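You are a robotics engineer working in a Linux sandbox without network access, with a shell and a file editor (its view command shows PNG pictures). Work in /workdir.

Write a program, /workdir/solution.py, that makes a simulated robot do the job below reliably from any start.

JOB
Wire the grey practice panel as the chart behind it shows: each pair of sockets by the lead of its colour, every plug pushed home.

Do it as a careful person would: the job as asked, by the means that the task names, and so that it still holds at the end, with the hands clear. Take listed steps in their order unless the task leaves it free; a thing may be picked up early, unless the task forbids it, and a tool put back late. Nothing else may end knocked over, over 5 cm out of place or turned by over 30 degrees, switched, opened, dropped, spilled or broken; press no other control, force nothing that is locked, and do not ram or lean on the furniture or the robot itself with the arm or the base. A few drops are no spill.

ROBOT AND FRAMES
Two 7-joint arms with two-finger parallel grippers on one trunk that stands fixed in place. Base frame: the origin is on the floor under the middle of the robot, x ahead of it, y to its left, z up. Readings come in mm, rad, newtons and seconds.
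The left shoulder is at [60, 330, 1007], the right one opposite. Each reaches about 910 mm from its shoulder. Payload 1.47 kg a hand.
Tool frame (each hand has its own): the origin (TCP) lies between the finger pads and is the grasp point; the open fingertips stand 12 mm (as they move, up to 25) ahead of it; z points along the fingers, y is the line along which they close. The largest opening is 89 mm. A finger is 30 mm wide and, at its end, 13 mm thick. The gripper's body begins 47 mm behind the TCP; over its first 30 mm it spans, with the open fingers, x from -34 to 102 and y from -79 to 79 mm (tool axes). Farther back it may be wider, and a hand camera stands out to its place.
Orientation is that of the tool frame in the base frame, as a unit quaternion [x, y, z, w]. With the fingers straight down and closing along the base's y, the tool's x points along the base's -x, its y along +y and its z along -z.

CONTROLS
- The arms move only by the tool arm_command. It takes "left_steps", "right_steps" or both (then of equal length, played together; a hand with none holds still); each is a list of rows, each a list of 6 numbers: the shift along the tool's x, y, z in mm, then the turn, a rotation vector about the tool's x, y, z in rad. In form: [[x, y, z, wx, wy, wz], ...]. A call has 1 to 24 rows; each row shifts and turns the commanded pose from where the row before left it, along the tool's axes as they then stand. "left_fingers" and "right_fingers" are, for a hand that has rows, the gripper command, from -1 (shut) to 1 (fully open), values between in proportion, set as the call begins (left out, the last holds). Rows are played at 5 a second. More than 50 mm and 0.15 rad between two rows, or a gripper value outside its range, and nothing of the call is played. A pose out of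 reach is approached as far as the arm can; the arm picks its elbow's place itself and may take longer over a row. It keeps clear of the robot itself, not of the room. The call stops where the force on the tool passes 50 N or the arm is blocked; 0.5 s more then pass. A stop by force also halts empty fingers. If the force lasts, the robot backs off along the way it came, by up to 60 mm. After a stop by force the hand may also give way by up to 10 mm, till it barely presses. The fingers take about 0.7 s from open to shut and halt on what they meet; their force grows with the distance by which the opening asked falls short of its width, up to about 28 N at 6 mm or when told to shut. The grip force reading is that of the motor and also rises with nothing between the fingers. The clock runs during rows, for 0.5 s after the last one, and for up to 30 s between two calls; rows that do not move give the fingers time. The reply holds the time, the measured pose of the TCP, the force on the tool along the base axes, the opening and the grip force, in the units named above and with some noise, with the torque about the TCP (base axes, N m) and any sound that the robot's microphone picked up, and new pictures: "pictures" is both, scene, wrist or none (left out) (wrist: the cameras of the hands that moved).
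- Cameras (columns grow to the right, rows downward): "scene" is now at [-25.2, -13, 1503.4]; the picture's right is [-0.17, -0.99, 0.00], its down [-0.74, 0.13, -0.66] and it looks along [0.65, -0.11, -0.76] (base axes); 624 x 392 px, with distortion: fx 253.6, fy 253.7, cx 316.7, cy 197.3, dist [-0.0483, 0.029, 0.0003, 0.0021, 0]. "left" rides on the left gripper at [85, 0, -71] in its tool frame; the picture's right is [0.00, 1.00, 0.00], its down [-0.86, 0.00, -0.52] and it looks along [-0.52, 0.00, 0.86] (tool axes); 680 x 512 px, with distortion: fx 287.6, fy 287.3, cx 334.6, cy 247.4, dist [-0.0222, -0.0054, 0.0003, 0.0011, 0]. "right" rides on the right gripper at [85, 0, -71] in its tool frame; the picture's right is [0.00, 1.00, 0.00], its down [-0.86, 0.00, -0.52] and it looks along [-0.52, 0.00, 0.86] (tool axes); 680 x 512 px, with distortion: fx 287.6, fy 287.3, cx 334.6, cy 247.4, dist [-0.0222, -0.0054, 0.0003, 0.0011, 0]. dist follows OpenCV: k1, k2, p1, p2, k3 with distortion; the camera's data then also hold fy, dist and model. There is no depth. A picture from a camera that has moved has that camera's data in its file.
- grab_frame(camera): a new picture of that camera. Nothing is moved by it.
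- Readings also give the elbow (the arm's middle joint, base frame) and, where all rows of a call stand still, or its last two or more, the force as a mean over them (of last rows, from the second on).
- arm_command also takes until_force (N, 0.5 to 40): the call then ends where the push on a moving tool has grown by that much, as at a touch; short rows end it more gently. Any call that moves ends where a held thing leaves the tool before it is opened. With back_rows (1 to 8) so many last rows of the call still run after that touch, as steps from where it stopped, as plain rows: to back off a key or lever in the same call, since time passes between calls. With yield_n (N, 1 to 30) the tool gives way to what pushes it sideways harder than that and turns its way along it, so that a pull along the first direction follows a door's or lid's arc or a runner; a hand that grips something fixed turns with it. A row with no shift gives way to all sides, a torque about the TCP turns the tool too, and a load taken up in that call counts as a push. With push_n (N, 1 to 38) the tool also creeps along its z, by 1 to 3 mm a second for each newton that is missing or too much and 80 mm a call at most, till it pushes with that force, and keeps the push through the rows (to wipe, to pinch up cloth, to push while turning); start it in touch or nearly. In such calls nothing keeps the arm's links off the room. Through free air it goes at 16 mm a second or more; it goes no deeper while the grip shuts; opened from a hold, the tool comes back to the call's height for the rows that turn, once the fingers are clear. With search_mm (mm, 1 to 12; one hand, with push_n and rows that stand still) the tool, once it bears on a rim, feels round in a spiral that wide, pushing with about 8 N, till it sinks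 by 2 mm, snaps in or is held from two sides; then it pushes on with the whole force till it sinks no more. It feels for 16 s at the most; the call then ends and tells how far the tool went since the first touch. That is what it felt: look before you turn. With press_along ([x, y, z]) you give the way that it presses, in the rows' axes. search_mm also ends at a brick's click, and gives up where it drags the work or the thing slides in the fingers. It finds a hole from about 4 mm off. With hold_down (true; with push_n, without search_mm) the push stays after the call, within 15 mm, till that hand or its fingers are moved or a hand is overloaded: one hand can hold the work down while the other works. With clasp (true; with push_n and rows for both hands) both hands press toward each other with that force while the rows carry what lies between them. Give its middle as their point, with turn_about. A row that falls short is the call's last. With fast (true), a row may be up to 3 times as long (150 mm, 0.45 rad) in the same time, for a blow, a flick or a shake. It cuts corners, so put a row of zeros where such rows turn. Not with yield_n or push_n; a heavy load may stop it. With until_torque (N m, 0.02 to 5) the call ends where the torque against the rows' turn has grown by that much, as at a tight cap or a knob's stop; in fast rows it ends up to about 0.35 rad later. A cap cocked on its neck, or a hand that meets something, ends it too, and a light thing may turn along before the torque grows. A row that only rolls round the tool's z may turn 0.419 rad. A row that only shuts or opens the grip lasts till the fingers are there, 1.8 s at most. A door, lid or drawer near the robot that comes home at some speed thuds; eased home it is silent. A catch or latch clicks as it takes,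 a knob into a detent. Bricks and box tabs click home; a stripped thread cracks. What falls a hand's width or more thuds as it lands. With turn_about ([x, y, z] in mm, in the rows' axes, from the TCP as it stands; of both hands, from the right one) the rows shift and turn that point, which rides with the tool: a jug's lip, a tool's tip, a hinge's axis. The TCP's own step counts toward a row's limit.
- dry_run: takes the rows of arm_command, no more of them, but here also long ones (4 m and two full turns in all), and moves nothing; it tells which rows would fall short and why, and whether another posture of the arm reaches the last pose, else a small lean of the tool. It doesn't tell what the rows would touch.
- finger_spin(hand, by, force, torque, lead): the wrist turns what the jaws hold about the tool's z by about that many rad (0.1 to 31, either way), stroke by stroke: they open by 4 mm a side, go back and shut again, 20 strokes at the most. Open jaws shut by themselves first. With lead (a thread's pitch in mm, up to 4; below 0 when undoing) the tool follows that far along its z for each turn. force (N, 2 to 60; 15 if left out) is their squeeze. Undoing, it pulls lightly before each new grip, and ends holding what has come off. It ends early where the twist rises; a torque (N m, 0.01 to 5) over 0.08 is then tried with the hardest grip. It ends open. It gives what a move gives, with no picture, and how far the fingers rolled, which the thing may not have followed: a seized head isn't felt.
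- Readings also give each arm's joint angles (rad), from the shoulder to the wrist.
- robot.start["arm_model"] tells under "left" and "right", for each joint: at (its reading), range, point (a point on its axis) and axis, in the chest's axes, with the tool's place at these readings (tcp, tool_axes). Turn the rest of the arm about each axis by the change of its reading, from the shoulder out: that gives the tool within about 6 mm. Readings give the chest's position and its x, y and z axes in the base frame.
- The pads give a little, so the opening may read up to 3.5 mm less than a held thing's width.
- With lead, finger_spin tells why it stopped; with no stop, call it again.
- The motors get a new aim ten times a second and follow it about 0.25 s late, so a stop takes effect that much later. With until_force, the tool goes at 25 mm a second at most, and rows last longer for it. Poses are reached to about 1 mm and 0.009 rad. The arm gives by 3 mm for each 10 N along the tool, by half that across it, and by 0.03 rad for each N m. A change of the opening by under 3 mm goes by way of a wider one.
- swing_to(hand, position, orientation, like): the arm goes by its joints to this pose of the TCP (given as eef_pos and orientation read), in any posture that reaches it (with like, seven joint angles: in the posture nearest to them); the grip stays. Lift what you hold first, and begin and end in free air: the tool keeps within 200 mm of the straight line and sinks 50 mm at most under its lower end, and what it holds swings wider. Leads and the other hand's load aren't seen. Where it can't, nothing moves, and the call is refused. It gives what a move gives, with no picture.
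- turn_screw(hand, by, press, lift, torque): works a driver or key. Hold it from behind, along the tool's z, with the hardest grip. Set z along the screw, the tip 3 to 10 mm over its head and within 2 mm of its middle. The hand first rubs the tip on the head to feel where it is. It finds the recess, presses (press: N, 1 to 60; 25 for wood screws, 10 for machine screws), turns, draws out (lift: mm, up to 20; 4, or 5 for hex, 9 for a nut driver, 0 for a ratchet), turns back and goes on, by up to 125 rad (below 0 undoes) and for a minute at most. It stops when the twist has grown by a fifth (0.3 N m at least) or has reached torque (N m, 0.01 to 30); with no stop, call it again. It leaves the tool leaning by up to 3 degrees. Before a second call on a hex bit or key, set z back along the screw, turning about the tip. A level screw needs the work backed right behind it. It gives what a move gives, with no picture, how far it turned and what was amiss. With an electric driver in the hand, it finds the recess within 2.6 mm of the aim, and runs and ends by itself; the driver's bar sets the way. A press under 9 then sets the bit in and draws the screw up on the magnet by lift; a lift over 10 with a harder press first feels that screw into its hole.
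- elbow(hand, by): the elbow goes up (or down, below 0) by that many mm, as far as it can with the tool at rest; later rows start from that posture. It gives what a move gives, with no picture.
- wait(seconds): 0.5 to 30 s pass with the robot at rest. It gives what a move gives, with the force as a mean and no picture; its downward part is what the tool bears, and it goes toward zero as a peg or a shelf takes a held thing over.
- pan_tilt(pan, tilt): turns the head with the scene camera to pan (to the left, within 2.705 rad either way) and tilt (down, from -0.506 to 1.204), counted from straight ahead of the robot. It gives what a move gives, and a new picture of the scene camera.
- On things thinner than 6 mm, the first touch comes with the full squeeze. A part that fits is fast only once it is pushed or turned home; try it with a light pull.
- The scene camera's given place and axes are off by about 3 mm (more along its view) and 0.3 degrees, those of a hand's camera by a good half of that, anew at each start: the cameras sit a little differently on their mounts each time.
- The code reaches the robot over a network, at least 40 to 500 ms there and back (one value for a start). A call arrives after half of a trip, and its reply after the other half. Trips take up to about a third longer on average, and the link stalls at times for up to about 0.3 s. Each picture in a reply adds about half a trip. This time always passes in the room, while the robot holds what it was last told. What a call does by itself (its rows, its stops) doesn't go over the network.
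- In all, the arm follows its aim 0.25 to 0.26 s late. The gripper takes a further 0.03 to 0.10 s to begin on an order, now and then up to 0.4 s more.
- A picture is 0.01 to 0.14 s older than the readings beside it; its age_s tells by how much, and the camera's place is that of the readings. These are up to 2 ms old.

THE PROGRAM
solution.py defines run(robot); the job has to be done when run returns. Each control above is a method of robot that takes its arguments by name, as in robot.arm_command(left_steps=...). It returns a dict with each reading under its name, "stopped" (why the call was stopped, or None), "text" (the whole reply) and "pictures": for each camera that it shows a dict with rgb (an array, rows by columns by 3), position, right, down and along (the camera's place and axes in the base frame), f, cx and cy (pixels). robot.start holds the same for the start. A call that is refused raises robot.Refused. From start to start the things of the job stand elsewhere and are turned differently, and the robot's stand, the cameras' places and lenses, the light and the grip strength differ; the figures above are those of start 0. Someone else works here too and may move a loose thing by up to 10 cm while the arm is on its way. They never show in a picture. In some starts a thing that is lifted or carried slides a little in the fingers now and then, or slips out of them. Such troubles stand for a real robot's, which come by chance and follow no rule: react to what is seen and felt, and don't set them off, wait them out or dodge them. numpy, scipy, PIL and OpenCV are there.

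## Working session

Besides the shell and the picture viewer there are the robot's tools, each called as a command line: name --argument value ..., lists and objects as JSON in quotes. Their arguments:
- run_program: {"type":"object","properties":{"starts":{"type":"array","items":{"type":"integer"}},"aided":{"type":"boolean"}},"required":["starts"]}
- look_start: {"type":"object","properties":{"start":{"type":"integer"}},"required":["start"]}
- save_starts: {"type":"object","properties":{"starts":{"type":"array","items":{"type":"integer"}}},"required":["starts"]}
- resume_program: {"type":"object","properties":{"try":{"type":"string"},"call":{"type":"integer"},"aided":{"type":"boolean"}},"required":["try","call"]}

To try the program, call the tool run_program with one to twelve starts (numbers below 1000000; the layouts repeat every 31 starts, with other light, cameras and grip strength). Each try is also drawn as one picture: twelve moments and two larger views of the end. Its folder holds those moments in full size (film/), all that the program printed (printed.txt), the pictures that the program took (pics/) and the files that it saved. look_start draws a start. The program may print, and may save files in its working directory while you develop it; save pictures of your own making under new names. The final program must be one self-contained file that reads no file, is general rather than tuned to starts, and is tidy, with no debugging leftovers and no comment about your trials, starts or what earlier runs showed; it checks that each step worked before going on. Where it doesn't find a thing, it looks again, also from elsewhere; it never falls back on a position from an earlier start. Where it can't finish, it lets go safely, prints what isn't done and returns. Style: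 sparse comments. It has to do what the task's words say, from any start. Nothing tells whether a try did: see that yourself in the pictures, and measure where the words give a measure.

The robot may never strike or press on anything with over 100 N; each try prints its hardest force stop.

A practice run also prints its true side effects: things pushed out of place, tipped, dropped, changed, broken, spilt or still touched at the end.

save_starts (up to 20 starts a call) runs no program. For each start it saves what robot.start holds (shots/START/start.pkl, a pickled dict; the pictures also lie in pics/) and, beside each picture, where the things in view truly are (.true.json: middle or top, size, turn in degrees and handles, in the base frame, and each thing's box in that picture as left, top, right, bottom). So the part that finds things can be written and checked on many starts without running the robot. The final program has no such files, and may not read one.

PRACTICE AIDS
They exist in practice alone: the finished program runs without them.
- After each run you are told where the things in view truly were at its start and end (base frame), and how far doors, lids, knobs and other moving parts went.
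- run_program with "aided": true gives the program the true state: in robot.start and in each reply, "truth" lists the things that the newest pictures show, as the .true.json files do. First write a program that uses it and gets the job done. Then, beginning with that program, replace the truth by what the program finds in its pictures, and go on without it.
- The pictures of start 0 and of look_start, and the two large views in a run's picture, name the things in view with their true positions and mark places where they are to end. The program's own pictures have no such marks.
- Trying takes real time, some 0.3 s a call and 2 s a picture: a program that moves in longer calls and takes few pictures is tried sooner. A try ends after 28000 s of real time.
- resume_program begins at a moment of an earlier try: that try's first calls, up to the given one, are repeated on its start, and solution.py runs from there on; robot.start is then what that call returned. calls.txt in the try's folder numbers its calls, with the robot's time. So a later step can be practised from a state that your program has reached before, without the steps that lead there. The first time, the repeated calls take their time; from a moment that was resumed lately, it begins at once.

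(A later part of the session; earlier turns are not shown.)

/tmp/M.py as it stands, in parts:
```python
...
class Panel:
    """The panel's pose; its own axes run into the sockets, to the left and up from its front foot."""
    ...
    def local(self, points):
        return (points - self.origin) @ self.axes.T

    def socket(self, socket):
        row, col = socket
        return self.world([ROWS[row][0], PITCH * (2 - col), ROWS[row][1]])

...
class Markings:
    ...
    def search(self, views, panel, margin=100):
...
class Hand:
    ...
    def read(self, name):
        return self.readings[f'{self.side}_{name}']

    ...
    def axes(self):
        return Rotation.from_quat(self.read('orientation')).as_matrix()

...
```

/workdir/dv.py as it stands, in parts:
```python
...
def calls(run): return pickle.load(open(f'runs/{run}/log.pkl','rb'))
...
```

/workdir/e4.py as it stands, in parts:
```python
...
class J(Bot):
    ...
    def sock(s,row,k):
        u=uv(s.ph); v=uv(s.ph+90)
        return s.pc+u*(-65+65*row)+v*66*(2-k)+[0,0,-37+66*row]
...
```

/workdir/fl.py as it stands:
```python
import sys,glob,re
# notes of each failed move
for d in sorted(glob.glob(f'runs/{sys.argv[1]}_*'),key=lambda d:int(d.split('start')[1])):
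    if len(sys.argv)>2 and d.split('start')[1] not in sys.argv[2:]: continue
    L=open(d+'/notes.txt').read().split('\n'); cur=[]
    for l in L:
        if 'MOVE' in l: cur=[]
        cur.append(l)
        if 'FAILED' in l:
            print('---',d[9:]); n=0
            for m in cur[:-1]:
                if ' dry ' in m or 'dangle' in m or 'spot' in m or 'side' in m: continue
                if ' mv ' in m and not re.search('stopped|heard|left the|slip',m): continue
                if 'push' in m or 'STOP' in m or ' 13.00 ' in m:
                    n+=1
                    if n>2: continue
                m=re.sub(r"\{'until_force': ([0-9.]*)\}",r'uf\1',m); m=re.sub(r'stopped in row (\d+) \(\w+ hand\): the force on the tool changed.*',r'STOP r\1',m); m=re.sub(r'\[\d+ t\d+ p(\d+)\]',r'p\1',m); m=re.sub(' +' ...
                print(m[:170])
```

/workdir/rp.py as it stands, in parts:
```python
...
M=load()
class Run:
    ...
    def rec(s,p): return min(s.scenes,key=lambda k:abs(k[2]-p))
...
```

```bash
cd /workdir && cat > t22.py <<'E'
from rp import *
import re,sys
np.set_printoptions(precision=0,suppress=True,linewidth=220)
rows=[]
for d in sorted(glob.glob('runs/019_*')+glob.glob('runs/016_*')+glob.glob('runs/014_*')):
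    if d.endswith('016_start31'): continue
    r=Run(d[5:]); L=open(d+'/notes.txt').read().split('\n'); c=r.calls
    yaw={}
    for i,l in enumerate(L):
        if 'MOVE' in l:
            w=l.split('MOVE')[1].split(); col=w[0]; sock=(int(w[1][1]),int(w[2][0])); first=w[4]=='direct'
            if sock[0]==1: yaw[col]=yaw.get(col,'')+' '+l.split('yaw')[1].split()[0]+('' if first else w[5][0])
            else: yaw[col]='['+l.split('yaw')[1].split()[0]+']'
        if '  push' in l and first and sock[0]==1 and float(l.split()[4])<2:
            first=False; n=int(l[1:].split()[0]); p=int(l.split(']')[0].split('p')[1])
            nxt=[s for s in r.scenes if s[2]>p]
            if not nxt: continue
            P=M.Panel(*nxt[0][3]['panel'])
            T=[t for t in c[nxt[0][1]-1][2].get('truth',[]) if t['name']==col+' lead']
            if T: rows.append((col,*P.local(np.array(T[0]['centre'])),yaw[col],d[5:]))
for col in M.COLOURS:
    R=sorted([x for x in rows if x[0]==col],key=lambda x:-x[1])
    print(col); print('; '.join('%.0f,%.0f %s'%(x[1],x[3],x[4]) for x in R))
E
python3 t22.py
```

```text
red
-37,95 [19] -58 -24; -41,41 [5] 281; -43,56 [27] 265; -43,56 [28] -66p 253; -44,44 [16] 275; -44,54 [17] 261; -55,35 [-20] -155; -56,38 [2] -102 -102 -98c -94; -57,49 [8] -72 3c 6; -58,40 [-6] -63 -38; -58,40 [-7] -85; -59,41 [-5] -91; -60,40 [18] -101; -60,41 [10] -88; -60,42 [12] 84c -95; -60,40 [-2] -96; -60,41 [3] -83; -60,42 [-1] -91; -60,42 [7] -85; -60,46 [-22] -73 -33; -60,41 [-4] -97; -60,40 [-2] -93; -61,41 [-15] -86; -61,53 [-2] -80 -41; -61,41 [19] -87; -61,49 [0] 80c -128; -62,61 [-7] -87; -62,59 [-6] -67; -62,59 [17] -87; -63,53 [-21] -91; -63,57 [7] -85; -63,58 [0] -93; -64,57 [13] -87; -64,58 [17] -94; -134,48 [19] -58
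orange
-29,47 [10] -267; -29,47 [10] -272; -31,76 [-11] 276; -32,43 [2] 248; -34,45 [1] 260; -46,49 [3] 123; -48,45 [2] 107; -49,63 [-14] 89; -49,70 [-22] 96 26; -49,65 [-5] 92; -49,47 [3] 116; -50,65 [-13] 91; -50,64 [16] 91; -50,50 [-9] 96; -50,63 [9] 91; -50,65 [-2] 88; -50,63 [-22] 76; -50,61 [-2] 93; -51,61 [1] 96; -51,63 [17] 86; -51,50 [-3] 95; -51,50 [-15] 96; -51,50 [-14] 94; -51,50 [-8] 97; -51,63 [9] 87; -51,63 [-2] 93; -51,50 [5] 89; -51,48 [4] 91; -51,50 [5] 88; -52,61 [6] 95; -52,50 [-1] 93; -52,65 [-10] 85; -53,55 [29] 100; -54,56 [-5] 92; -54,58 [15] 64
yellow
-24,42 [-9] -263; -32,61 [8] 82c 167; -33,61 [-8] -102 -106 68c -88; -33,74 [13] -275; -35,62 [-7] -88; -36,74 [13] -275; -47,44 [14] -110; -47,44 [12] -74; -48,64 [-27] -83; -48,42 [-14] 24p -133; -48,57 [18] -101 75c -107; -48,60 [-3] -89; -48,47 [23] -90; -49,63 [-8] -81; -50,66 [11] -77 -25 -25 -25c -8; -50,63 [-8] -93; -50,50 [17] -95; -50,68 [-9] -76 -46; -50,61 [3] -98; -50,61 [-9] -95; -50,48 [-28] -87; -51,47 [1] -95; -51,48 [1] -91; -51,50 [1] -97; -51,49 [15] -100; -51,59 [18] -94; -51,49 [-8] -98; -51,47 [2] -90; -51,47 [9] -100; -51,50 [-12] -96; -51,50 [-7] -91; -52,48 [3] -89; -52,63 [-3] -83; -53,51 [-18] -95; -54,53 [12] -88; -64,50 [11] -77 -25 -25; -65,41 [11] -77
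green
-21,60 [3] -78c -254; -40,45 [14] -212; -47,85 [22] 270; -51,55 [18] -264; -51,55 [14] -272; -51,35 [-11] 263; -54,52 [92] -203; -55,36 [36] 275; -56,38 [35] 269; -56,38 [14] 261; -58,68 [-15] 78; -59,40 [-36] 274; -59,73 [18] 107; -59,47 [4] 265; -61,45 [15] 264; -61,73 [7] 101; -61,43 [8] 90; -62,73 [21] 67 -70c 97; -62,71 [-9] 94; -62,42 [3] 69; -62,44 [1] 92; -63,46 [20] 90; -63,72 [17] 94; -63,46 [-30] 93; -63,64 [14] 91; -63,45 [15] 93; -63,47 [6] 93; -64,46 [7] 88; -64,67 [-15] 90; -64,47 [-37] 267; -64,72 [20] 84; -65,71 [-21] 90; -65,69 [-16] 93; -65,65 [13] 87; -67,50 [-96] 235
blue
-44,52 [4] -275; -49,47 [-29] -277; -51,47 [-29] -275; -52,54 [-17] -270; -52,51 [1] -262; -52,48 [-29] -277; -52,48 [6] -265; -52,52 [-1] -264; -53,50 [-5] -270; -53,54 [-13] -264; -53,48 [-302] -278; -53,52 [4] -265; -53,51 [2] -254; -53,49 [-16] -270; -54,47 [-0] -277; -54,48 [6] -266; -54,55 [1] -266; -55,54 [-1] -267; -56,56 [24] -264; -59,54 [20] 100; -60,43 [20] 90; -61,43 [-10] 98; -61,43 [-10] 95; -61,42 [-15] 106; -61,43 [2] 96; -62,42 [-3] 96; -63,43 [6] 99; -64,66 [-16] 87; -64,67 [18] 87; -64,65 [-31] 79; -65,67 [12] 81; -65,68 [-7] 85; -65,71 [18] 87; -65,67 [-7] 85
```

```bash
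cd /workdir && cat > t23.py <<'E'
from rp import *
import re,sys
np.set_printoptions(precision=1,suppress=True,linewidth=220)
def gaps(r,rec):
    P=M.Panel(*rec[3]['panel']); out={}
    for c in r.calls[rec[1]-6:rec[1]]:
        for t in c[2].get('truth') or []:
            if t['name'].endswith(' plug'):
                for s in M.SOCKETS:
                    q=P.axes@(P.socket(s)-np.array(t['centre']))
                    if abs(q[1])<4 and abs(q[2])<4 and 5<q[0]<32: out[s]=q[0]-13
    return out
for b in sys.argv[1:]:
 for d in sorted(glob.glob(f'runs/{b}_*')):
    if d.endswith('016_start31'): continue
    r=Run(d[5:]); L=open(d+'/notes.txt').read().split('\n'); c=r.calls
    for i,l in enumerate(L):
        if 'PUSH AGAIN' in l:
            w=l.split('AGAIN')[1].split(); sock=(int(w[0][1]),int(w[1][0])); n=int(l[1:].split()[0])
            a=[s for s in r.scenes if s[1]<=n][-1]; bb=[s for s in r.scenes if s[1]>n][0]
            sv=[m for m in L[:i] if 'SURVEY' in m][-1]; e=re.search(r'%d%d:(\S+)'%sock,sv)[1]
            snap=[j-n for j in range(n,bb[1]) if 'snap' in c[j][2].get('text','')]
            pu=[m for m in L[i:] if '  push' in m or 'SURVEY' in m][0]
            ga,gb=gaps(r,a),gaps(r,bb); ref=lambda g:np.median(list(g.values()))
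            print(d[5:],a[2],sock,'seen',e,'true %.1f -> %.1f'%(ga.get(sock,np.nan)-ref(ga),gb.get(sock,np.nan)-ref(gb)),'snap',snap,pu.split('push')[1] if '  push' in pu else 'no push')
    for j,cc in enumerate(c):
        if 'snap' in cc[2].get('text','') and cc[1].get('until_force',0)<12: print('   ',d[5:],'snap in call',j+1,cc[0],{k:v for k,v in cc[1].items() if 'steps' not in k})
E
python3 t23.py 014 016 019
```

```text
014_start29 89 (1, 4) seen 0.7/2.1/0.57 true 0.2 -> 0.3 snap []  2.54 [ 0.1 -0.   0.1]
014_start29 101 (1, 4) seen 0.7/-1.1/0.71 true -0.1 -> 0.3 snap []  0.43 [ 0.3 -0.   0.2]
014_start3 78 (0, 2) seen 0.9/-0.7/0.86 true 1.0 -> 0.0 snap []  -0.23 [1.2 0.1 0. ]
014_start6 62 (1, 4) seen 1.0/-0.8/0.66 true 0.0 -> 0.0 snap []  1.29 [0.3 0.1 0.3]
014_start9 71 (0, 4) seen 0.8/-0.8/0.82 true 0.0 -> 0.0 snap []  1.07 [ 0.2  0.1 -0.2]
016_start34 41 (0, 3) seen 2.0/1.6/0.54 true 3.4 -> 2.5 snap []  2.99 [ 0.2  0.  -0.1]
016_start34 44 (0, 3) seen 2.1/1.0/0.67 true 2.5 -> 4.5 snap []  3.79 [-0.8  0.4 -0.1]
016_start34 47 (0, 3) seen 3.5/2.6/0.65 true 4.5 -> 2.5 snap []  1.84 [ 1.5 -0.2  0.1]
016_start34 63 (0, 2) seen 1.9/2.5/0.75 true 2.9 -> 2.9 snap []  3.71 [ 0.1 -0.6 -0.7]
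016_start34 66 (0, 2) seen 2.5/1.7/0.71 true 2.9 -> 2.8 snap []  1.61 [0.2 0.  0.4]
016_start34 69 (0, 2) seen 2.4/1.6/0.69 true 2.8 -> 2.9 snap [] no push
016_start34 101 (0, 4) seen 0.7/-1.3/0.76 true -0.0 -> -0.0 snap []  1.03 [0.2 0.  0.2]
016_start50 83 (1, 4) seen 0.5/3.7/0.60 true -0.0 -> -0.0 snap []  5.80 [0.2 0.3 0. ]
016_start60 66 (1, 4) seen 0.8/-0.6/0.75 true 0.2 -> 0.1 snap []  1.06 [0.3 0.2 0.2]
019_start32 57 (0, 4) seen 0.8/-1.5/0.84 true 0.1 -> 0.0 snap []  3.38 [ 0.2 -0.1  0. ]
019_start32 66 (1, 4) seen 0.7/-1.4/0.60 true 0.4 -> 0.1 snap []  1.04 [0.1 0.  0. ]
019_start32 69 (0, 4) seen 1.0/-1.5/0.82 true 0.2 -> 0.0 snap []  1.95 [ 0.6  0.5 -0.9]
019_start32 72 (0, 4) seen 0.7/-1.1/0.86 true 0.0 -> 0.1 snap []  -0.09 [ 0.8 -0.1 -0.6]
019_start32 75 (0, 4) seen 0.7/-1.0/0.84 true 0.1 -> 0.0 snap []  0.61 [ 0.6  0.  -1.3]
019_start34 41 (0, 3) seen 2.0/1.1/0.54 true 2.4 -> 2.5 snap []  1.66 [ 0.4 -0.4  0.2]
019_start34 44 (0, 3) seen 1.9/1.2/0.64 true 2.5 -> 2.6 snap []  2.12 [ 0.4  0.1 -0.6]
019_start34 47 (0, 3) seen 2.3/1.5/0.68 true 2.6 -> 2.6 snap []  1.16 [ 1.   0.  -1.3]
019_start34 50 (0, 3) seen 2.3/1.2/0.63 true 2.6 -> 2.6 snap []  0.32 [ 1.2  0.1 -1.2]
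019_start34 66 (0, 2) seen 2.2/2.3/0.84 true 3.0 -> 3.5 snap []  2.60 [0.3 0.4 0. ]
019_start34 69 (0, 2) seen 2.4/2.1/0.80 true 3.5 -> 2.5 snap []  1.98 [ 0.5  0.6 -0.8]
019_start34 72 (0, 2) seen 2.4/1.7/0.83 true 2.5 -> 2.5 snap []  0.25 [ 2.5 -0.3 -1.5]
019_start34 75 (0, 2) seen 2.1/1.4/0.87 true 2.5 -> 2.4 snap []  0.70 [ 1.4  0.2 -1.6]
019_start36 84 (0, 4) seen 0.7/-1.2/0.85 true 0.4 -> 0.0 snap []  2.15 [0.2 0.1 0. ]
019_start38 53 (1, 0) seen 0.8/0.3/0.66 true 1.0 -> 0.8 snap []  1.57 [ 0.2 -0.   0.1]
019_start38 61 (1, 0) seen -0.4/6.1/0.56 true 0.7 -> 0.6 snap []  7.80 [ 0.2 -0.1  0.2]
019_start47 70 (0, 4) seen 1.0/-0.6/0.82 true 0.2 -> 0.4 snap []  1.28 [ 0.2 -0.1 -0.2]
019_start48 59 (1, 0) seen 1.2/-0.7/0.81 true 0.9 -> -0.1 snap []  -1.51 [1.5 0.  0.4]
019_start52 54 (0, 1) seen 0.1/4.6/0.54 true 0.2 -> 0.2 snap []  5.43 [0.3 0.  0.1]
019_start52 72 (0, 4) seen 0.9/-1.8/0.76 true 0.8 -> 0.7 snap []  0.34 [0.3 0.3 0.2]
019_start52 75 (0, 4) seen 1.0/-2.2/0.63 true 0.7 -> 0.8 snap []  0.68 [0.3 0.3 0.1]
```

```bash
cd /workdir && python3 fl.py 019 | cut -c1-220; python3 t19.py 019 | cut -c1-220
```

```text
--- start36
p13 MOVE yellow (0, 1) right direct plug 0.06 [-67.4 -14.8 6.5] yaw -4 [(-160, 4), (-127, -148), (-137, 39)]
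p14 closer [0.1 0.1 0. ] turn -0.17 pitch 0.00 cost 0.00 0.88 entry [ 0. 0. 11.6] exit [ 0. 0. 12.6] z 768.80 0.83
p14 width 12.60
p14 mv r [397.1 -25.8 890. ] -4 err [20.6 -4.5 -7.6] -0.1 F [1.1 0.4 0.5] w 0.10 uf4.0 stopped in row 3 (right hand): the held thing left the tool; the comma ['heard: thu
--- start36
p62 MOVE green (0, 2) left direct plug 0.07 [-164.1 -3.1 6.5] yaw 12 [(-173, -24), (-127, 215), (-136, 26)]
p63 closer [-0.1 0. 0. ] turn -0.10 pitch 0.00 cost 0.00 0.00 entry [0. 0. 0.] exit [0. 0. 1.] z 766.00 0.81
p63 width 12.80
p64 hold [-1.4 -0.4 1. ] rims 7 [0. 0. 0.]
p64 mv l [550.4 -29.3 789.2] 0 err [-28.8 -0.2 -0.3] 0.1 F [-1.1 0.1 -0.1] w 12.80 13.00 STOP r8
p64 push 16.82 [ 6.2 0.1 -0.3]
p65 hold [-1.6 -0.9 2.5] rims 7 [0. 0. 0.]
p66 hold [-1.6 -0.5 3.6] rims 10 [0. 0. 0.]
p67 hold [-1.4 -0.9 1.7] rims 6 [0. 0. 0.]
p68 hold [-1.6 -0.5 -5.7] rims 5 [0. 0. 0.]
p69 hold [-1.1 -0.6 3.2] rims 19 [0.1 0. 0. ]
p70 hold [-1.1 -0.5 1.7] rims 17 [ 0.3 -0.3 0. ]
--- start47
p63 MOVE green (0, 2) right direct plug 0.24 [ -35.5 -244.1 6.5] yaw 33 [(-120, -288), (-127, -215), (-136, -26)]
p64 closer [-0.6 0. 0. ] turn 0.26 pitch 0.00 cost 0.00 0.00 entry [0. 0. 0.] exit [0. 0. 1.] z 766.00 0.80
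p64 width 12.60
p65 hold [ 0.9 -0.6 2.5] rims 3 [0. 0. 0.]
p65 push -2.57 [ 25.6 -14.1 22.5]
p66 hold None rims 6 [0. 0. 0.]
p67 hold None rims 5 [0. 0. 0.]
--- start51
p47 MOVE green (0, 2) left direct plug 0.16 [-149.9 -12.5 6.5] yaw 6 [(-172, -21), (-137, 215), (-146, 26)]
p48 closer [-0. 0.2 0. ] turn 0.19 pitch 0.00 cost 0.00 0.00 entry [0. 0. 0.] exit [0. 0. 1.] z 766.00 0.83
p48 width 12.90
p49 hold [ 2.9 -0.2 4. ] rims 19 [0.5 0.6 0. ]
p49 mv l [609.5 -70.2 788.4] -3 err [-29. 1. -2.1] 0.3 F [-0.9 0.2 0.4] w 12.90 13.00 STOP r8
p49 push 17.00 [ 6. -0.7 -2.1]
p50 hold [3.4 0.1 2.8] rims 25 [1.1 0.5 0. ]
p51 hold [ 2.6 -0.5 4.7] rims 25 [0.8 0.4 0. ]
p52 hold [ 2.6 -0.6 2.8] rims 16 [0.5 0.5 0. ]
p53 hold [2.9 0.2 2.8] rims 15 [0. 0. 0.]
p54 hold [ 2.9 -0.2 4.7] rims 28 [0.7 0.5 0. ]
p55 hold [ 3.4 -0.3 2.5] rims 21 [0.7 0.4 0. ]
p56 hold [3.6 0.2 2.5] rims 20 [0.7 0.7 0. ]
--- start52
p18 MOVE red (1, 2) right direct plug 0.67 [-196.5 -45.6 9.1] yaw -80 []
p19 closer [-0.2 0. 0.2] turn -0.38 pitch -8.52 cost 0.33 0.39 entry [12. 0. 0.6] exit [12. 0. 1.6] z 771.37 0.81
p19 width 12.80
p20 hold None rims 187 [-0. -1.4 0. ]
p20 mv r [473.7 67.6 768.2] -3 err [1.1 1.1 3.2] 0.0 F [0.3 0.5 0.7] w 12.80 uf4.0 STOP r3
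31 21 y (1, 4) r true [-0.4  0.6  0.9] vis [0.9 0.1 1. ] sock -1.3 rim 126 [ 0.  -1.7] before [0.1 0.9] after [0.7 1.4] tilt 88 yaw -3 short -0.43
32 62 g (0, 2) l true [ 1.2  0.2 -0.4] vis [ 0.6 -1.2 -0.1] sock 2.0 rim 13 [0. 0.] before [-1.8  0.8] after [-1.7 -0.1] tilt 90 yaw 0 short 14.29
32 63 g (0, 2) l true [ 1.7 -0.  -0.3] vis [ 1.4 -1.1 -0.5] sock 2.0 rim 10 [0. 0.] before [0.6 1.5] after [-0.3  0.1] tilt 90 yaw 0 short -0.78
34 36 o (0, 3) r true [-0.1 -0.5  0.9] vis [ 0.4 -0.7  3.2] sock -0.1 rim 53 [ 1.  -0.4] before [0. 0.] after [-0.2  0.4] tilt 90 yaw -1 short 3.21
34 37 o (0, 3) r true [-0.4 -0.5  0.6] vis [ 0.9 -1.2  2.5] sock -0.1 rim 49 [ 1.2 -0.5] before [-0.2 -0.2] after [-0.1 -2.4] tilt 89 yaw -1 short 0.07
34 61 g (0, 2) r true [-0.6 -0.4  0.1] vis [-0.1 -0.7  2.1] sock -0.8 rim 47 [ 1.  -1.2] before [-0.  1.] after [0.2 1. ] tilt 90 yaw -1 short 3.12
34 62 g (0, 2) r true [ 0.1  0.4 -0.8] vis [-0.6 -0.8  1.3] sock -0.8 rim 43 [ 0.8 -1.2] before [0.6 1.3] after [1. 0.] tilt 90 yaw -1 short 1.69
34 81 g (1, 1) r true [-0.4  0.3  0.7] vis [ 1.1 -0.9  1. ] sock 0.1 rim 46 [ 0.8 -0.8] before [0.1 0.9] after [0.6 1.2] tilt 88 yaw 2 short -0.87
36 30 r (0, 0) r true [-0.6 -0.1  1.4] vis [ 0.4 -0.8  3.6] sock 0.8 rim 28 [1.7 0.6] before [ 0. -1.] after [ 0.3 -0.6] tilt 93 yaw 0 short 1.57
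36 64 g (0, 2) l true [-1.  -0.1  0.6] vis [-1.4 -0.4  1. ] sock 0.4 rim 7 [0. 0.] before [-0.2  3.1] after [-0.3  2.3] tilt 95 yaw 0 short 16.82
36 65 g (0, 2) l true [-1.   0.2  1.4] vis [-1.6 -0.9  2.5] sock 0.4 rim 7 [0. 0.] before [1.6 1.6] after [0.3 0.2] tilt 96 yaw -1 short 7.86
36 76 g (0, 2) l true [-0.  -0.1  0.8] vis [ 0.4 -1.1  3.2] sock 0.5 rim 24 [ 0.2 -0.4] before [-0.2 -0.9] after [-0.1 -0.9] tilt 92 yaw 0 short 2.66
39 30 r (1, 2) r true [-0.6 -0.2  0.7] vis [-1.1 -1.8  0. ] sock 0.0 rim 132 [ 0.1 -1.7] before [0.2 2.4] after [0.6 2.8] tilt 92 yaw 0 short 16.0
39 31 r (1, 2) r true [-0.9  0.2  0.5] vis [-0.6 -1.4  0. ] sock 0.0 rim 134 [ 0.2 -1.5] before [ 0. -1.] after [ 0.4 -0.4] tilt 92 yaw 0 short 0.01
44 55 b (0, 4) r true [2.7 0.5 0.3] vis [ 1.4 -0.   2.8] sock 0.2 rim 19 [-0.7 -0.4] before [ 0.6 -1.3] after [ 0.3 -1.3] tilt 91 yaw 0 short 15.22
44 56 b (0, 4) r true [2.6 0.3 0.5] vis [0.9 0.1 1.7] sock 0.2 rim 21 [-0.9 -0. ] before [2.  0.1] after [0.1 0.2] tilt 91 yaw -1 short 0.87
48 44 o (1, 0) l true [-0.7 -0.2 -0.2] vis [-1.6 -0.  -0.1] sock -1.0 rim 55 [ 0.9 -0.2] before [-0.4  1.7] after [-1.2  0.8] tilt 91 yaw 0 short 21.46
48 45 o (1, 0) l true [-1.1  0.5 -0.2] vis [-1.9 -0.1  0. ] sock -1.0 rim 51 [ 0.9 -0.2] before [-0.  -1.1] after [ 0.  -1.2] tilt 90 yaw 1 short 14.79
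48 46 o (1, 0) l true [-0.9  0.  -0.4] vis [-1.9 -0.4  0. ] sock -1.0 rim 56 [ 1.2 -0.4] before [1.1 3. ] after [0.2 0.1] tilt 90 yaw 0 short 1.72
48 65 g (0, 2) r true [ 0.3 -0.3  0.9] vis [-0.9 -0.2  4.3] sock -0.2 rim 10 [0. 0.] before [-0.2 -1. ] after [-0.3 -1.2] tilt 92 yaw -1 short 1.68
51 49 g (0, 2) l true [4.7 0.2 0.2] vis [ 2.9 -0.2  4. ] sock 0.6 rim 19 [0.5 0.6] before [1.4 1.5] after [-0.4 -0.1] tilt 94 yaw -1 short 17.0
51 50 g (0, 2) l true [ 4.2  0.5 -0.2] vis [3.4 0.1 2.8] sock 0.6 rim 25 [1.1 0.5] before [ 1.9 -0.8] after [ 0.6 -0.1] tilt 90 yaw 0 short 6.76
51 52 g (0, 2) l true [ 4.1 -0.1 -0.2] vis [ 2.6 -0.6  2.8] sock 0.6 rim 16 [0.5 0.5] before [-1.7 -0.2] after [-1.1  0. ] tilt 94 yaw -1 short 15.72
51 53 g (0, 2) l true [3.7 0.5 0.5] vis [2.9 0.2 2.8] sock 0.6 rim 15 [0. 0.] before [-0.6  2.6] after [0.2 1.1] tilt 94 yaw -1 short 5.75
52 41 o (0, 3) r true [1.2 0.1 1.2] vis [ 0.9 -1.2  3.2] sock 1.7 rim 54 [-1.1  0.3] before [-0.2 -0.9] after [-0.2 -0.6] tilt 93 yaw 1 short 0.56
122
1 [ 1.   0.3  0.   0.2  0.2 -0.5  0.2  0.2  0.  -0.2  0.   0.1  0.9 -0.   0.   0.4 58.7  0.3] 
  [ 0.   1.   0.3  0.4  1.1  0.6  0.6  0.8  0.   0.7  0.   0.7  0.6  0.5  0.4  0.9 43.1  0.8]
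0 [ 0.   1.1  0.1  0.2  0.1 -0.6  1.3  0.4 -0.7 -0.3  0.  -0.   1.4 -0.4  0.7  2.2 40.8 16.8] 
  [ 0.   2.1  0.2  0.4  1.7  0.7  1.6  0.9  0.9  0.7  0.   1.   1.4  0.8  1.4  1.8 43.6  2.3]
ok |y| [1.3 1.3 1.5 1.5 1.5 1.7 1.7 1.8 1.8 2.1] z [-0.5 -0.4 -0.3 -0.2 -0.2  2.1  2.2  2.2  2.2  2.3]
```

```bash
cd /workdir && wc -l p1_vis.py p2_arm.py p3_plan.py p4_job.py devlib.py build.py && cat p4_job.py
```

```text
  660 p1_vis.py
  145 p2_arm.py
  301 p3_plan.py
  447 p4_job.py
   33 devlib.py
    8 build.py
 1594 total


SURVEY = (((-150, 100, 220), 15), ((-150, -100, 220), 15), ((-45, 0, 220), -10))
TURNED = (((-160, 100, 220), -28, 15), ((-160, -100, 220), 28, 15), ((-60, 0, 220), 0, 0),
          ((-70, 0, 140), 0, 10))
LIGHT, PULL = 4., 4.                # N
PUSHES = (13., 18., 23.)
AIM = 1.                            # the hand sinks by this much as it pushes
HOPS = (((0, 0), (2.3, 0), (-2.3, 0), (0, 2.3), (0, -2.3), (0, -5)),      # for each row: left and up
        ((0, 0), (0, -2.3), (0, 2.3), (2.3, 0), (-2.3, 0), (0, -5)))


class Unfinished(Exception):
    pass


class Move:
    """A hand takes a lead by a grip, toward a socket; if not direct, it only lays it down nearer."""

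    def __init__(self, cost, hand, grip, socket, direct, route):
        self.cost, self.hand, self.grip = cost, hand, grip
        self.socket, self.direct, self.route = socket, direct, route


class Job:
    def __init__(self, robot):
        readings = dict(robot.start)
        self.hands = [Hand(robot, side, readings) for side in SHOULDERS]
        self.hand = self.hands[1]
        self.panel = self.markings = self.bench = self.scene = None
        self.wiring, self.snapped, self.pushed, self.failures = {}, set(), [], []
        self.order, self.shifted, self.unchecked = [], [], set()

    def use(self, hand):
        for other in self.hands:
            if other is not hand:
                other.park()
        self.hand = hand
        return hand

    def nearest(self, point):
        return min(self.hands, key=lambda hand: hand.distance(point))

    def find_panel(self):
        for y in (0, -220, 220):
            hand = self.use(self.hands[int(y < 0)] if y else self.hand)
            view = hand.look_from(Pose([420, y, TABLE + 230], 0, 20))
            score, panel = search_panel([view], np.arange(440, 780, 2.5), y + np.arange(-300, 300, 2.5),
                                        np.arange(-30, 31.))
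            if score > 4:
                self.panel = fit_panel([view], panel, lift=.3)[0]
                return
        raise Unfinished('the panel was not found')

    def set_up(self):
        for hand in self.hands:
            hand.park()
        self.find_panel()
        for hand in sorted(self.hands, key=lambda hand: hand is not self.hand):
            views = self.calibrate(self.use(hand))
        self.bench = Bench(self.panel, find_tapes(views[:3], self.panel))
        self.markings = Markings(views, self.panel)
        for x, y, z in ((-110, 0, 360), (-150, 60, 400), (-80, -60, 340), (-180, 0, 330)):
            self.wiring = read_chart(self.look([x, y, z], 0, 55))
            if self.wiring:
                return
        raise Unfinished('the chart could not be read')

    def look(self, place, yaw, pitch):
        pose = Pose(self.panel.world(place), self.panel.heading + yaw, pitch)
        return self.hand.look_from(self.hand.pulled_in(pose))

    def calibrate(self, hand):
        for _ in range(3):
            views = [self.look(*pose) for pose in TURNED]
            mount, panel, misfit = fit_mount(views, self.panel)
            dev.note('mount', hand.side, mount[:3], mount[3:] * 100, misfit, panel.world([65, 0, 0]), panel.heading)  #D
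            if misfit < .3:
                hand.mount, self.panel = mount, panel
                for view in views:
                    view.origin, view.axes = view.mounted(mount)
                return views
            self.find_panel()
        raise Unfinished('the sockets could not be measured')

    def follow_panel(self, views):
        likeness, panel = self.markings.follow(views, self.panel)
        if likeness < .8:
            likeness, panel = self.markings.search(views, self.panel)
        dev.note('  likeness', likeness)  #D
        if likeness > .7:
            self.panel = panel

    def survey(self, aside, back=65.):
        poses = [Pose(self.panel.world([x - back * (y != 0), y + aside, z]), self.panel.heading, pitch)
                 for (x, y, z), pitch in SURVEY]
        if max(self.hand.distance(pose.point) for pose in poses) > 720:
            self.use(self.nearest(poses[2].point))
        hand = self.hand
        if hand.awkward():
            hand.park()
        shift = max((hand.pulled_in(pose, 670).point - pose.point for pose in poses), key=np.linalg.norm)
        poses[:2] = sorted(poses[:2], key=lambda pose: abs(pose.point[1] - hand.pose.point[1]))
        views = [hand.look_from(pose.shifted(shift)) for pose in poses]
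        for view in views:
            view.hide_tapes(self.bench.tapes)
        self.follow_panel(views)
        self.scene = scene = Scene(views, self.panel, self.bench, self.wiring, self.snapped)
        excess = scene.excess()
        self.snapped = {socket for socket in scene.seated if scene.gap(socket) < 3.5
                        and (excess[socket] < .7 if socket in excess else socket in self.snapped)}
        self.unchecked -= set(excess)
        dev.note('SURVEY', self.panel.world([65, 0, 0]), self.panel.heading, 'seated', ' '.join('%d%d:%.1f/%.1f/%.2f' % (*s, excess.get(s, np.nan), self.scene.gap(s), p.score) for s, p in self.scene.seated.items()))  #D
        dev.note('  loose', ' '.join('%s(%d,%d,%.1f h%d t%d %.2f)' % (COLOURS[p.colour][0], *self.panel.local(p.centre), p.heading, p.tilt, p.score) for ps in self.scene.loose.values() for p in ps))  #D
        dev.store('scene', panel=[*self.panel.origin, self.panel.heading], mounts={h.side: h.mount for h in self.hands}, tapes=self.bench.tapes, front=[*self.bench.front.origin, self.bench.front.heading], snapped=set(self.snapped), wiring=self.wiring, leads=self.scene.leads, plugs=[(p.colour, p.centre, p.axis, p.score) for p in self.scene.plugs])  #D

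    def open_ends(self):
        return [(k, socket) for k, sockets in self.wiring.items() for socket in sockets
                if socket not in self.snapped]

    def queue(self):
        """The leads yet to be wired, in order; one that is begun is finished first."""
        seated = {k: sum(socket in self.scene.seated for socket in sockets) for k, sockets in self.wiring.items()}
        begun, untouched = ([k for k in seated if seated[k] == count] for count in (1, 0))
        return [*begun, *best_order(self.scene, untouched)]

    def moves(self):
        """All that could be done next, the best first. A lead's lower plug goes in before its upper."""
        scene, moves = self.scene, []
        for rank, k in enumerate(self.order):
            socket = next(socket for socket in self.wiring[k] if socket not in scene.seated)
            base = 2 * (rank > 0) + .3 * rank
            for plug in scene.loose[k]:
                grip = grip_on(scene, plug)
                cost = base + 1.5 * max(.75 - plug.score, 0)
                if abs(plug.tilt) < 28:
                    moves += self.by_each_hand(cost + sum(scene.snags(plug).values()), grip, socket, True)
                moves += self.by_each_hand(cost + 1.1 + abs(plug.tilt) / 100, grip, socket, False)
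            for plug in (scene.loose[k] or [None]) * (rank < 2):
                for grip in cable_grips(scene, k, plug):
                    moves += self.by_each_hand(base + (1.3 if plug else 1.8), grip, socket, False)
        return sorted((move for move in moves if move.cost < 9), key=lambda move: move.cost)

    def by_each_hand(self, cost, grip, socket, direct):
        cost += grip.cost + .7 * sum(k == grip.colour and np.linalg.norm(place - grip.target) < 12
                                     for k, place in self.failures)
        cost += .2 * self.shifted.count(socket) * (not direct)
        first = not any(end in self.scene.seated for end in self.wiring[grip.colour])
        moves = []
        for hand in self.hands:
            reach = hand.distance(grip.pose.point)
            if direct:
                reach = max(reach, hand.distance(self.seat(socket).point))
            if reach < 760:
                extra, route = flight(self.scene, grip, hand) if direct and first else (0, [])
                extra += max(reach - 640, 0) / 500 + .3 * (reach > 715) + .05 * (hand is not self.hand)
                extra += abs(hand.yaw_for(grip.pose.point, grip.pose.yaw)) / 500
                moves.append(Move(cost + extra, hand, grip, socket, direct, route))
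        return moves

    def seat(self, socket, reach=REACH):
        """The hand's pose with a held plug home in a socket."""
        return Pose(self.panel.socket(socket) + [-HOME - BACK, 0, reach] @ self.panel.axes, self.panel.heading)

    def feasible(self, move):
        hand = self.use(move.hand)
        grip = move.grip.turn_to(hand.yaw_for(move.grip.pose.point, move.grip.pose.yaw))
        path = [grip.entry.at_height(TABLE + 200), grip.entry, grip.pose, grip.exit.at_height(CARRY)]
        if move.direct:
            seat = self.seat(move.socket)
            path += [*move.route, seat.at_height(CARRY + 25), seat.shifted(8 * self.panel.axes[0])]
        return hand.reaches(*path)

    def work(self):
        looks = itertools.cycle([(170, 65), (-170, 65), (0, 0), (170, -60), (-170, -60), (0, 110)])
        idle = 0
        self.survey(0)
        for _ in range(60):
            if not self.open_ends():
                if not self.unchecked or idle > 2:
                    return
                idle += 1
                self.survey(np.clip(self.scene.across(self.panel.socket(min(self.unchecked))), -100, 100)
                            + 45 * (idle - 2), 0)
                continue
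            proud = [socket for _, socket in self.open_ends() if socket in self.scene.seated
                     and self.pushed.count(socket) < 4]
            if proud:
                self.push_again(proud[0])
                self.unchecked = set(SOCKETS)
                self.survey(0, 0)
                continue
            self.order = self.queue()
            if not self.order:
                raise Unfinished('not every plug would go home')
            dev.note('  order', ''.join(COLOURS[k][0] for k in self.order), [(COLOURS[p.colour][0], int(self.scene.across(p.centre)), {COLOURS[k][0]: round(float(v), 1) for k, v in self.scene.snags(p).items() if v}) for ps in self.scene.loose.values() for p in ps if any(self.scene.snags(p).values())])  #D
            move = next((move for move in self.moves()[:12] if self.feasible(move)), None)
            if move is None or (idle < 2 and not self.scene.loose[self.order[0]]):
                idle += 1
                if idle > 12:
                    raise Unfinished('no way to take the remaining plugs was found')
                self.bench.margin = 15 if idle <= 6 else 130
                self.survey(*next(looks))
                continue
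            idle = 0
            aside = self.carry_out(move)
            self.unchecked = set(SOCKETS)
            self.survey(np.clip(aside / 2, -110, 110), 65 if self.open_ends() else 0)
        raise Unfinished('too many tries')

    def carry_out(self, move):
        """Makes a move; tells how far aside the next plug is to be looked for."""
        hand, k, scene = move.hand, move.grip.colour, self.scene
        dev.note('MOVE', COLOURS[k], move.socket, hand.side, 'direct' if move.direct else 'shift', 'plug' if move.grip.plug else 'cable', move.cost, self.panel.local(move.grip.target), 'yaw %.0f' % move.grip.pose.yaw, [tuple(self.panel.local(p.point)[:2].astype(int).tolist()) for p in move.route[1::2]])  #D
        grip = self.look_closer(move)
        done = grip is not None and self.take(grip)
        if done:
            reach = float((grip.target - hand.pose.point) @ hand.axes[:, 2])
            if move.direct and 11.5 < hand.read('grip_width') < 14.2:
                done = self.plug_in(grip, move, reach)
            else:
                done = self.lay_aside(grip, move.socket, reach)
                self.shifted.append(move.socket)
        if not done:
            dev.note('FAILED')  #D
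            self.failures.append((k, (grip or move.grip).target))
        last = hand.pose.point
        self.let_go()
        if move.socket not in self.snapped:
            return scene.across(last)
        if move.route:
            return scene.across(move.route[-2].point)
        return next((scene.across(plug.centre) for later in self.order if later != k
                     for plug in scene.loose[later]), 0)

    def look_closer(self, move):
        """The grip as planned again with a view from above it; None if the lead is no longer there."""
        hand, grip, views = move.hand, move.grip, list(self.scene.views)
        k = grip.colour
        for _ in range(2):
            above = Pose([*grip.pose.point[:2], max(CARRY, grip.pose.point[2] + 70)], grip.pose.yaw)
            hand.move(above.at_height(max(above.point[2], TABLE + 190)), rest=0, opening=OPEN)
            views.append(hand.look_from(above, OPEN))
            views[-1].hide_tapes(self.bench.tapes)
            self.scene = Scene(views, self.panel, self.bench, self.wiring, self.snapped)
            if grip.plug:
                grips = [grip_on(self.scene, plug) for plug in self.scene.loose[k]
                         if outline_score(views[-1:], k, plug.centre, plug.axis, slack=5) > .3]
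            else:
                grips = [new for plug in self.scene.loose[k] or [None] for new in cable_grips(self.scene, k, plug)]
            grips = [new for new in grips if np.linalg.norm(new.target - grip.target) < 20 and new.cost < 9]
            if not grips:
                return None
            new = min(grips, key=lambda new: new.cost + np.linalg.norm(new.target - grip.target) / 20
                      + abs(wrap(new.pose.yaw - grip.pose.yaw)) / 90)
            turn = wrap(new.pose.yaw - grip.pose.yaw)
            dev.note('  closer', new.target - grip.target, 'turn', float(turn), 'pitch', new.pose.pitch, 'cost', float(grip.cost), float(new.cost), 'entry', frame_of(new.pose) @ (new.entry.point - new.pose.point), 'exit', frame_of(new.pose) @ (new.exit.point - new.pose.point), 'z', new.pose.point[2], new.plug and new.plug.score)  #D
            if new.cost > max(grip.cost + .6, 1.3):
                return None
            grip = new.turn_to(grip.pose.yaw + turn)
            if abs(turn) < 12:
                return grip
            if not hand.reaches(grip.entry, grip.pose):
                return None
        return None

    def take(self, grip):
        hand = self.hand
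        above = grip.entry.at_height(hand.pose.point[2])
        ready = grip.entry.at_height(max(grip.entry.point[2], grip.pose.point[2] + 17))
        if not (hand.move(above, ready, rest=0, until_force=LIGHT) and hand.settle(ready, until_force=LIGHT)):
            return False
        hand.move(grip.entry, grip.over, grip.pose, step=10, rest=0, until_force=LIGHT)
        if np.linalg.norm(hand.pose.point - grip.pose.point) < 4:
            width = hand.grip(SHUT)
            dev.note('  width', width)  #D
            if (4 < width < 14.6) if grip.plug else (.8 < width < 6):
                return True
            hand.grip(OPEN)
        if np.linalg.norm((hand.pose.point - grip.entry.point)[:2]) > 4:
            hand.move(hand.pose.at_height(grip.over.point[2]), grip.entry, rest=0, until_force=LIGHT)
        return False

    def carry(self, grip, *path):
        """Draws the held lead out and along the path. Where it catches, it is brought back."""
        hand = self.hand
        height = max(CARRY, grip.pose.point[2] + 40)
        lifted = Pose([*grip.exit.point[:2], height], grip.exit.yaw)
        clear = lifted.shifted(-max(self.panel.local(lifted.point)[0] + 60, 0) * self.panel.axes[0])
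        force = min(PULL + sum(k == grip.colour for k, _ in self.failures) / 2, 7)
        hand.move(hand.pose.shifted(2.5 * UP), rest=0)
        start = [pose.at_height(max(pose.point[2], hand.pose.point[2])) for pose in (grip.over, grip.exit)]
        if all(self.pull(pose, force) or self.pull(pose, force) for pose in [*start, lifted, clear, *path]):
            return True
        if self.holds():
            here = hand.pose
            if np.linalg.norm((here.point - grip.exit.point)[:2]) > 30 and here.point[2] > height - 45:
                level = max(height, here.point[2])
                hand.move(*(pose.at_height(level) for pose in (here, clear, lifted)), rest=0, until_force=PULL + 3)
            hand.move(Pose([*hand.pose.point[:2], grip.pose.point[2]], hand.pose.yaw, grip.pose.pitch),
                      rest=0, until_force=LIGHT)
        return False

    def pull(self, pose, force):
        hand = self.hand
        there = np.linalg.norm(pose.point - hand.pose.point) < 2.5 and abs(pose.yaw - hand.pose.yaw) < 5
        return self.holds() and (there or hand.move(pose, rest=0, until_force=force)) and self.holds()

    def holds(self):
        return self.hand.read('grip_width') > .8

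    def spot_for(self, grip, socket, reach):
        hands = [self.hand, self.nearest(self.seat(socket).point)]
        yaw = None if grip.plug else self.hand.pose.yaw
        spot = free_spot(self.scene, grip, hands, socket, yaw)
        dev.note('  spot', self.panel.local(spot.point), spot.yaw)  #D
        return spot.at_height(TABLE + max(TIP + 1, reach + (BARREL if grip.plug else CABLE)))

    def lay_aside(self, grip, socket, reach):
        spot = self.spot_for(grip, socket, reach)
        if not self.carry(grip, spot.at_height(CARRY)):
            return False
        self.hand.move(spot, rest=0, until_force=LIGHT)
        return True

    def plug_in(self, grip, move, reach):
        hand, panel, k, socket = self.hand, self.panel, grip.colour, move.socket
        near = self.seat(socket, reach).shifted(-23 * panel.axes[0])
        down = near.shifted(way_to_socket(self.scene, k, near))
        above = down.at_height(max(CARRY, near.point[2] + 22))
        dev.note('  side', panel.axes @ (down.point - near.point), 'reach', reach)  #D
        if not self.carry(grip, *move.route, above):
            return False
        if hand.move(down, near, rest=1, until_force=PULL) and self.holds():
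            hand.settle(near, until_force=PULL)
            if self.find_hole(socket, reach):
                return True
        if self.holds():
            spot = self.spot_for(grip, socket, reach)
            hand.move(near, down, above, spot.at_height(CARRY), rest=0, until_force=PULL + 3)
            hand.move(hand.pose.at_height(spot.point[2]), rest=0, until_force=LIGHT)
        return False

    def line_up(self, socket, reach):
        """The hand's pose with the held plug home; None if the plug sits badly or the panel has moved."""
        hand, panel = self.hand, self.panel
        hand.play(np.zeros((1, 6)))
        view = hand.look()
        hold = held_plug(view, hand.pose.point + hand.axes @ [-BACK, 0, reach], hand.axes)
        seen, agreeing = fit_panel([view], panel, lift=20)
        moved = (seen.socket(socket) - panel.socket(socket)) * [1, 1, 0] * (agreeing > 15)
        dev.note('  hold', hold and np.array(hold), 'rims', agreeing, panel.axes @ moved)  #D
        if hold is None or np.linalg.norm(moved) > (6 if agreeing > 25 else 9):
            return None
        slip, aside, rise = hold
        pitch = np.clip(-rise, -6, 6) * (abs(rise) > 3)
        pin = tool_axes(panel.heading, pitch) @ [-BACK - slip - PIN, aside * (agreeing > 15), reach - rise]
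        return Pose(panel.socket(socket) + moved + [PIN - HOME, 0, AIM] @ panel.axes - pin, panel.heading, pitch)

    def short_of(self, home):
        return float((home.point - self.hand.pose.point) @ self.panel.axes[0])

    def push(self, socket, line, home, force):
        """Pushes along a line into a socket; tells whether the plug was heard to snap home."""
        hand, ahead = self.hand, self.panel.axes[0]
        goal = line.shifted(ahead * ((home.point - line.point) @ ahead + 12))
        reply = hand.play(hand.rows([goal], 2, 6.5), until_force=force)
        dev.moved(hand, goal, reply, force)  #D
        dev.note('  push', self.short_of(home), self.panel.axes @ (hand.pose.point - line.point))  #D
        if 'snap' in reply['text'] and self.short_of(home) < 8:
            self.snapped.add(socket)
        return socket in self.snapped

    def find_hole(self, socket, reach):
        """Tries the pin at its socket's middle, then round it; tells whether it went in."""
        hand = self.hand
        for left, up in HOPS[socket[0]]:
            home = self.line_up(socket, reach)
            if home is None:
                break
            line = start = home.shifted([-23, left, up] @ self.panel.axes)
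            hand.settle(line, until_force=PULL)
            for force in PUSHES:
                if self.push(socket, line, home, force):
                    return True
                if self.short_of(home) > 12 or not (home := self.line_up(socket, reach)) or self.short_of(home) > 7:
                    break
                if force == PUSHES[-1]:
                    return True

                # The plug has jammed askew; let go, it straightens in its socket.
                hand.grip(OPEN - 3)
                hand.grip(SHUT)
                line = hand.pose
            hand.move(start, step=5, rest=0)
        return False

    def push_again(self, socket):
        """Takes a plug that stands in its socket once more and pushes it home."""
        ahead, plug = self.panel.axes[0], self.scene.seated[socket]
        plug.centre = self.panel.socket(socket) - (HOME + 1 + max(self.scene.gap(socket), 0)) * ahead
        grip = Grip(self.scene, plug.colour, plug.centre - BACK * ahead, self.panel.heading, 0, plug)
        hand = self.use(self.nearest(grip.pose.point))
        dev.note('PUSH AGAIN', socket, grip.cost, frame_of(grip.pose) @ (grip.entry.point - grip.pose.point))  #D
        hand.move(grip.entry.at_height(TABLE + 190), rest=0, opening=OPEN)
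        if self.take(grip):
            self.push(socket, hand.pose, self.seat(socket), PUSHES[min(self.pushed.count(socket), 2)])
        self.pushed.append(socket)
        self.let_go()

    def come_free(self):
        """Opens the fingers and lifts them; where a cable clings, tries again wider and from beside."""
        hand = self.hand
        start = hand.pose
        for n in range(7):
            if hand.read('grip_width') < OPEN + 8 * n - 3:
                hand.grip(OPEN + 8 * n)
            if n:
                beside = start.shifted(15 * direction(start.yaw + 90 + 90 * n))
                hand.move(start.shifted(5 * UP), beside, rest=0, until_force=LIGHT)
            top = hand.pose.at_height(max(hand.pose.point[2], TABLE + 190))
            if hand.move(top, rest=0, until_force=LIGHT + n / 2) and hand.grip(SHUT) < .8:
                return True
        hand.grip(OPEN)
        return False

    def let_go(self):
        if not self.come_free():
            raise Unfinished('a cable clings to the fingers')

    def finish(self):
        hand = self.hand
        if (hand.pose.point[2] > TABLE + 180 and not self.holds()) or self.come_free():
            hand.park()


def run(robot):
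    job = Job(robot)
    try:
        job.set_up()
        job.work()
        print('All ten plugs are home.')
    except Exception as trouble:
        import traceback; dev.note(traceback.format_exc())  #D
        left = [f'{COLOURS[k]} in {("lower", "upper")[row]} socket {col + 1}' for k, (row, col) in job.open_ends()]
        print(f'Stopped: {trouble}. Not done: {", ".join(left) or "all leads"}.')
    job.finish()
```

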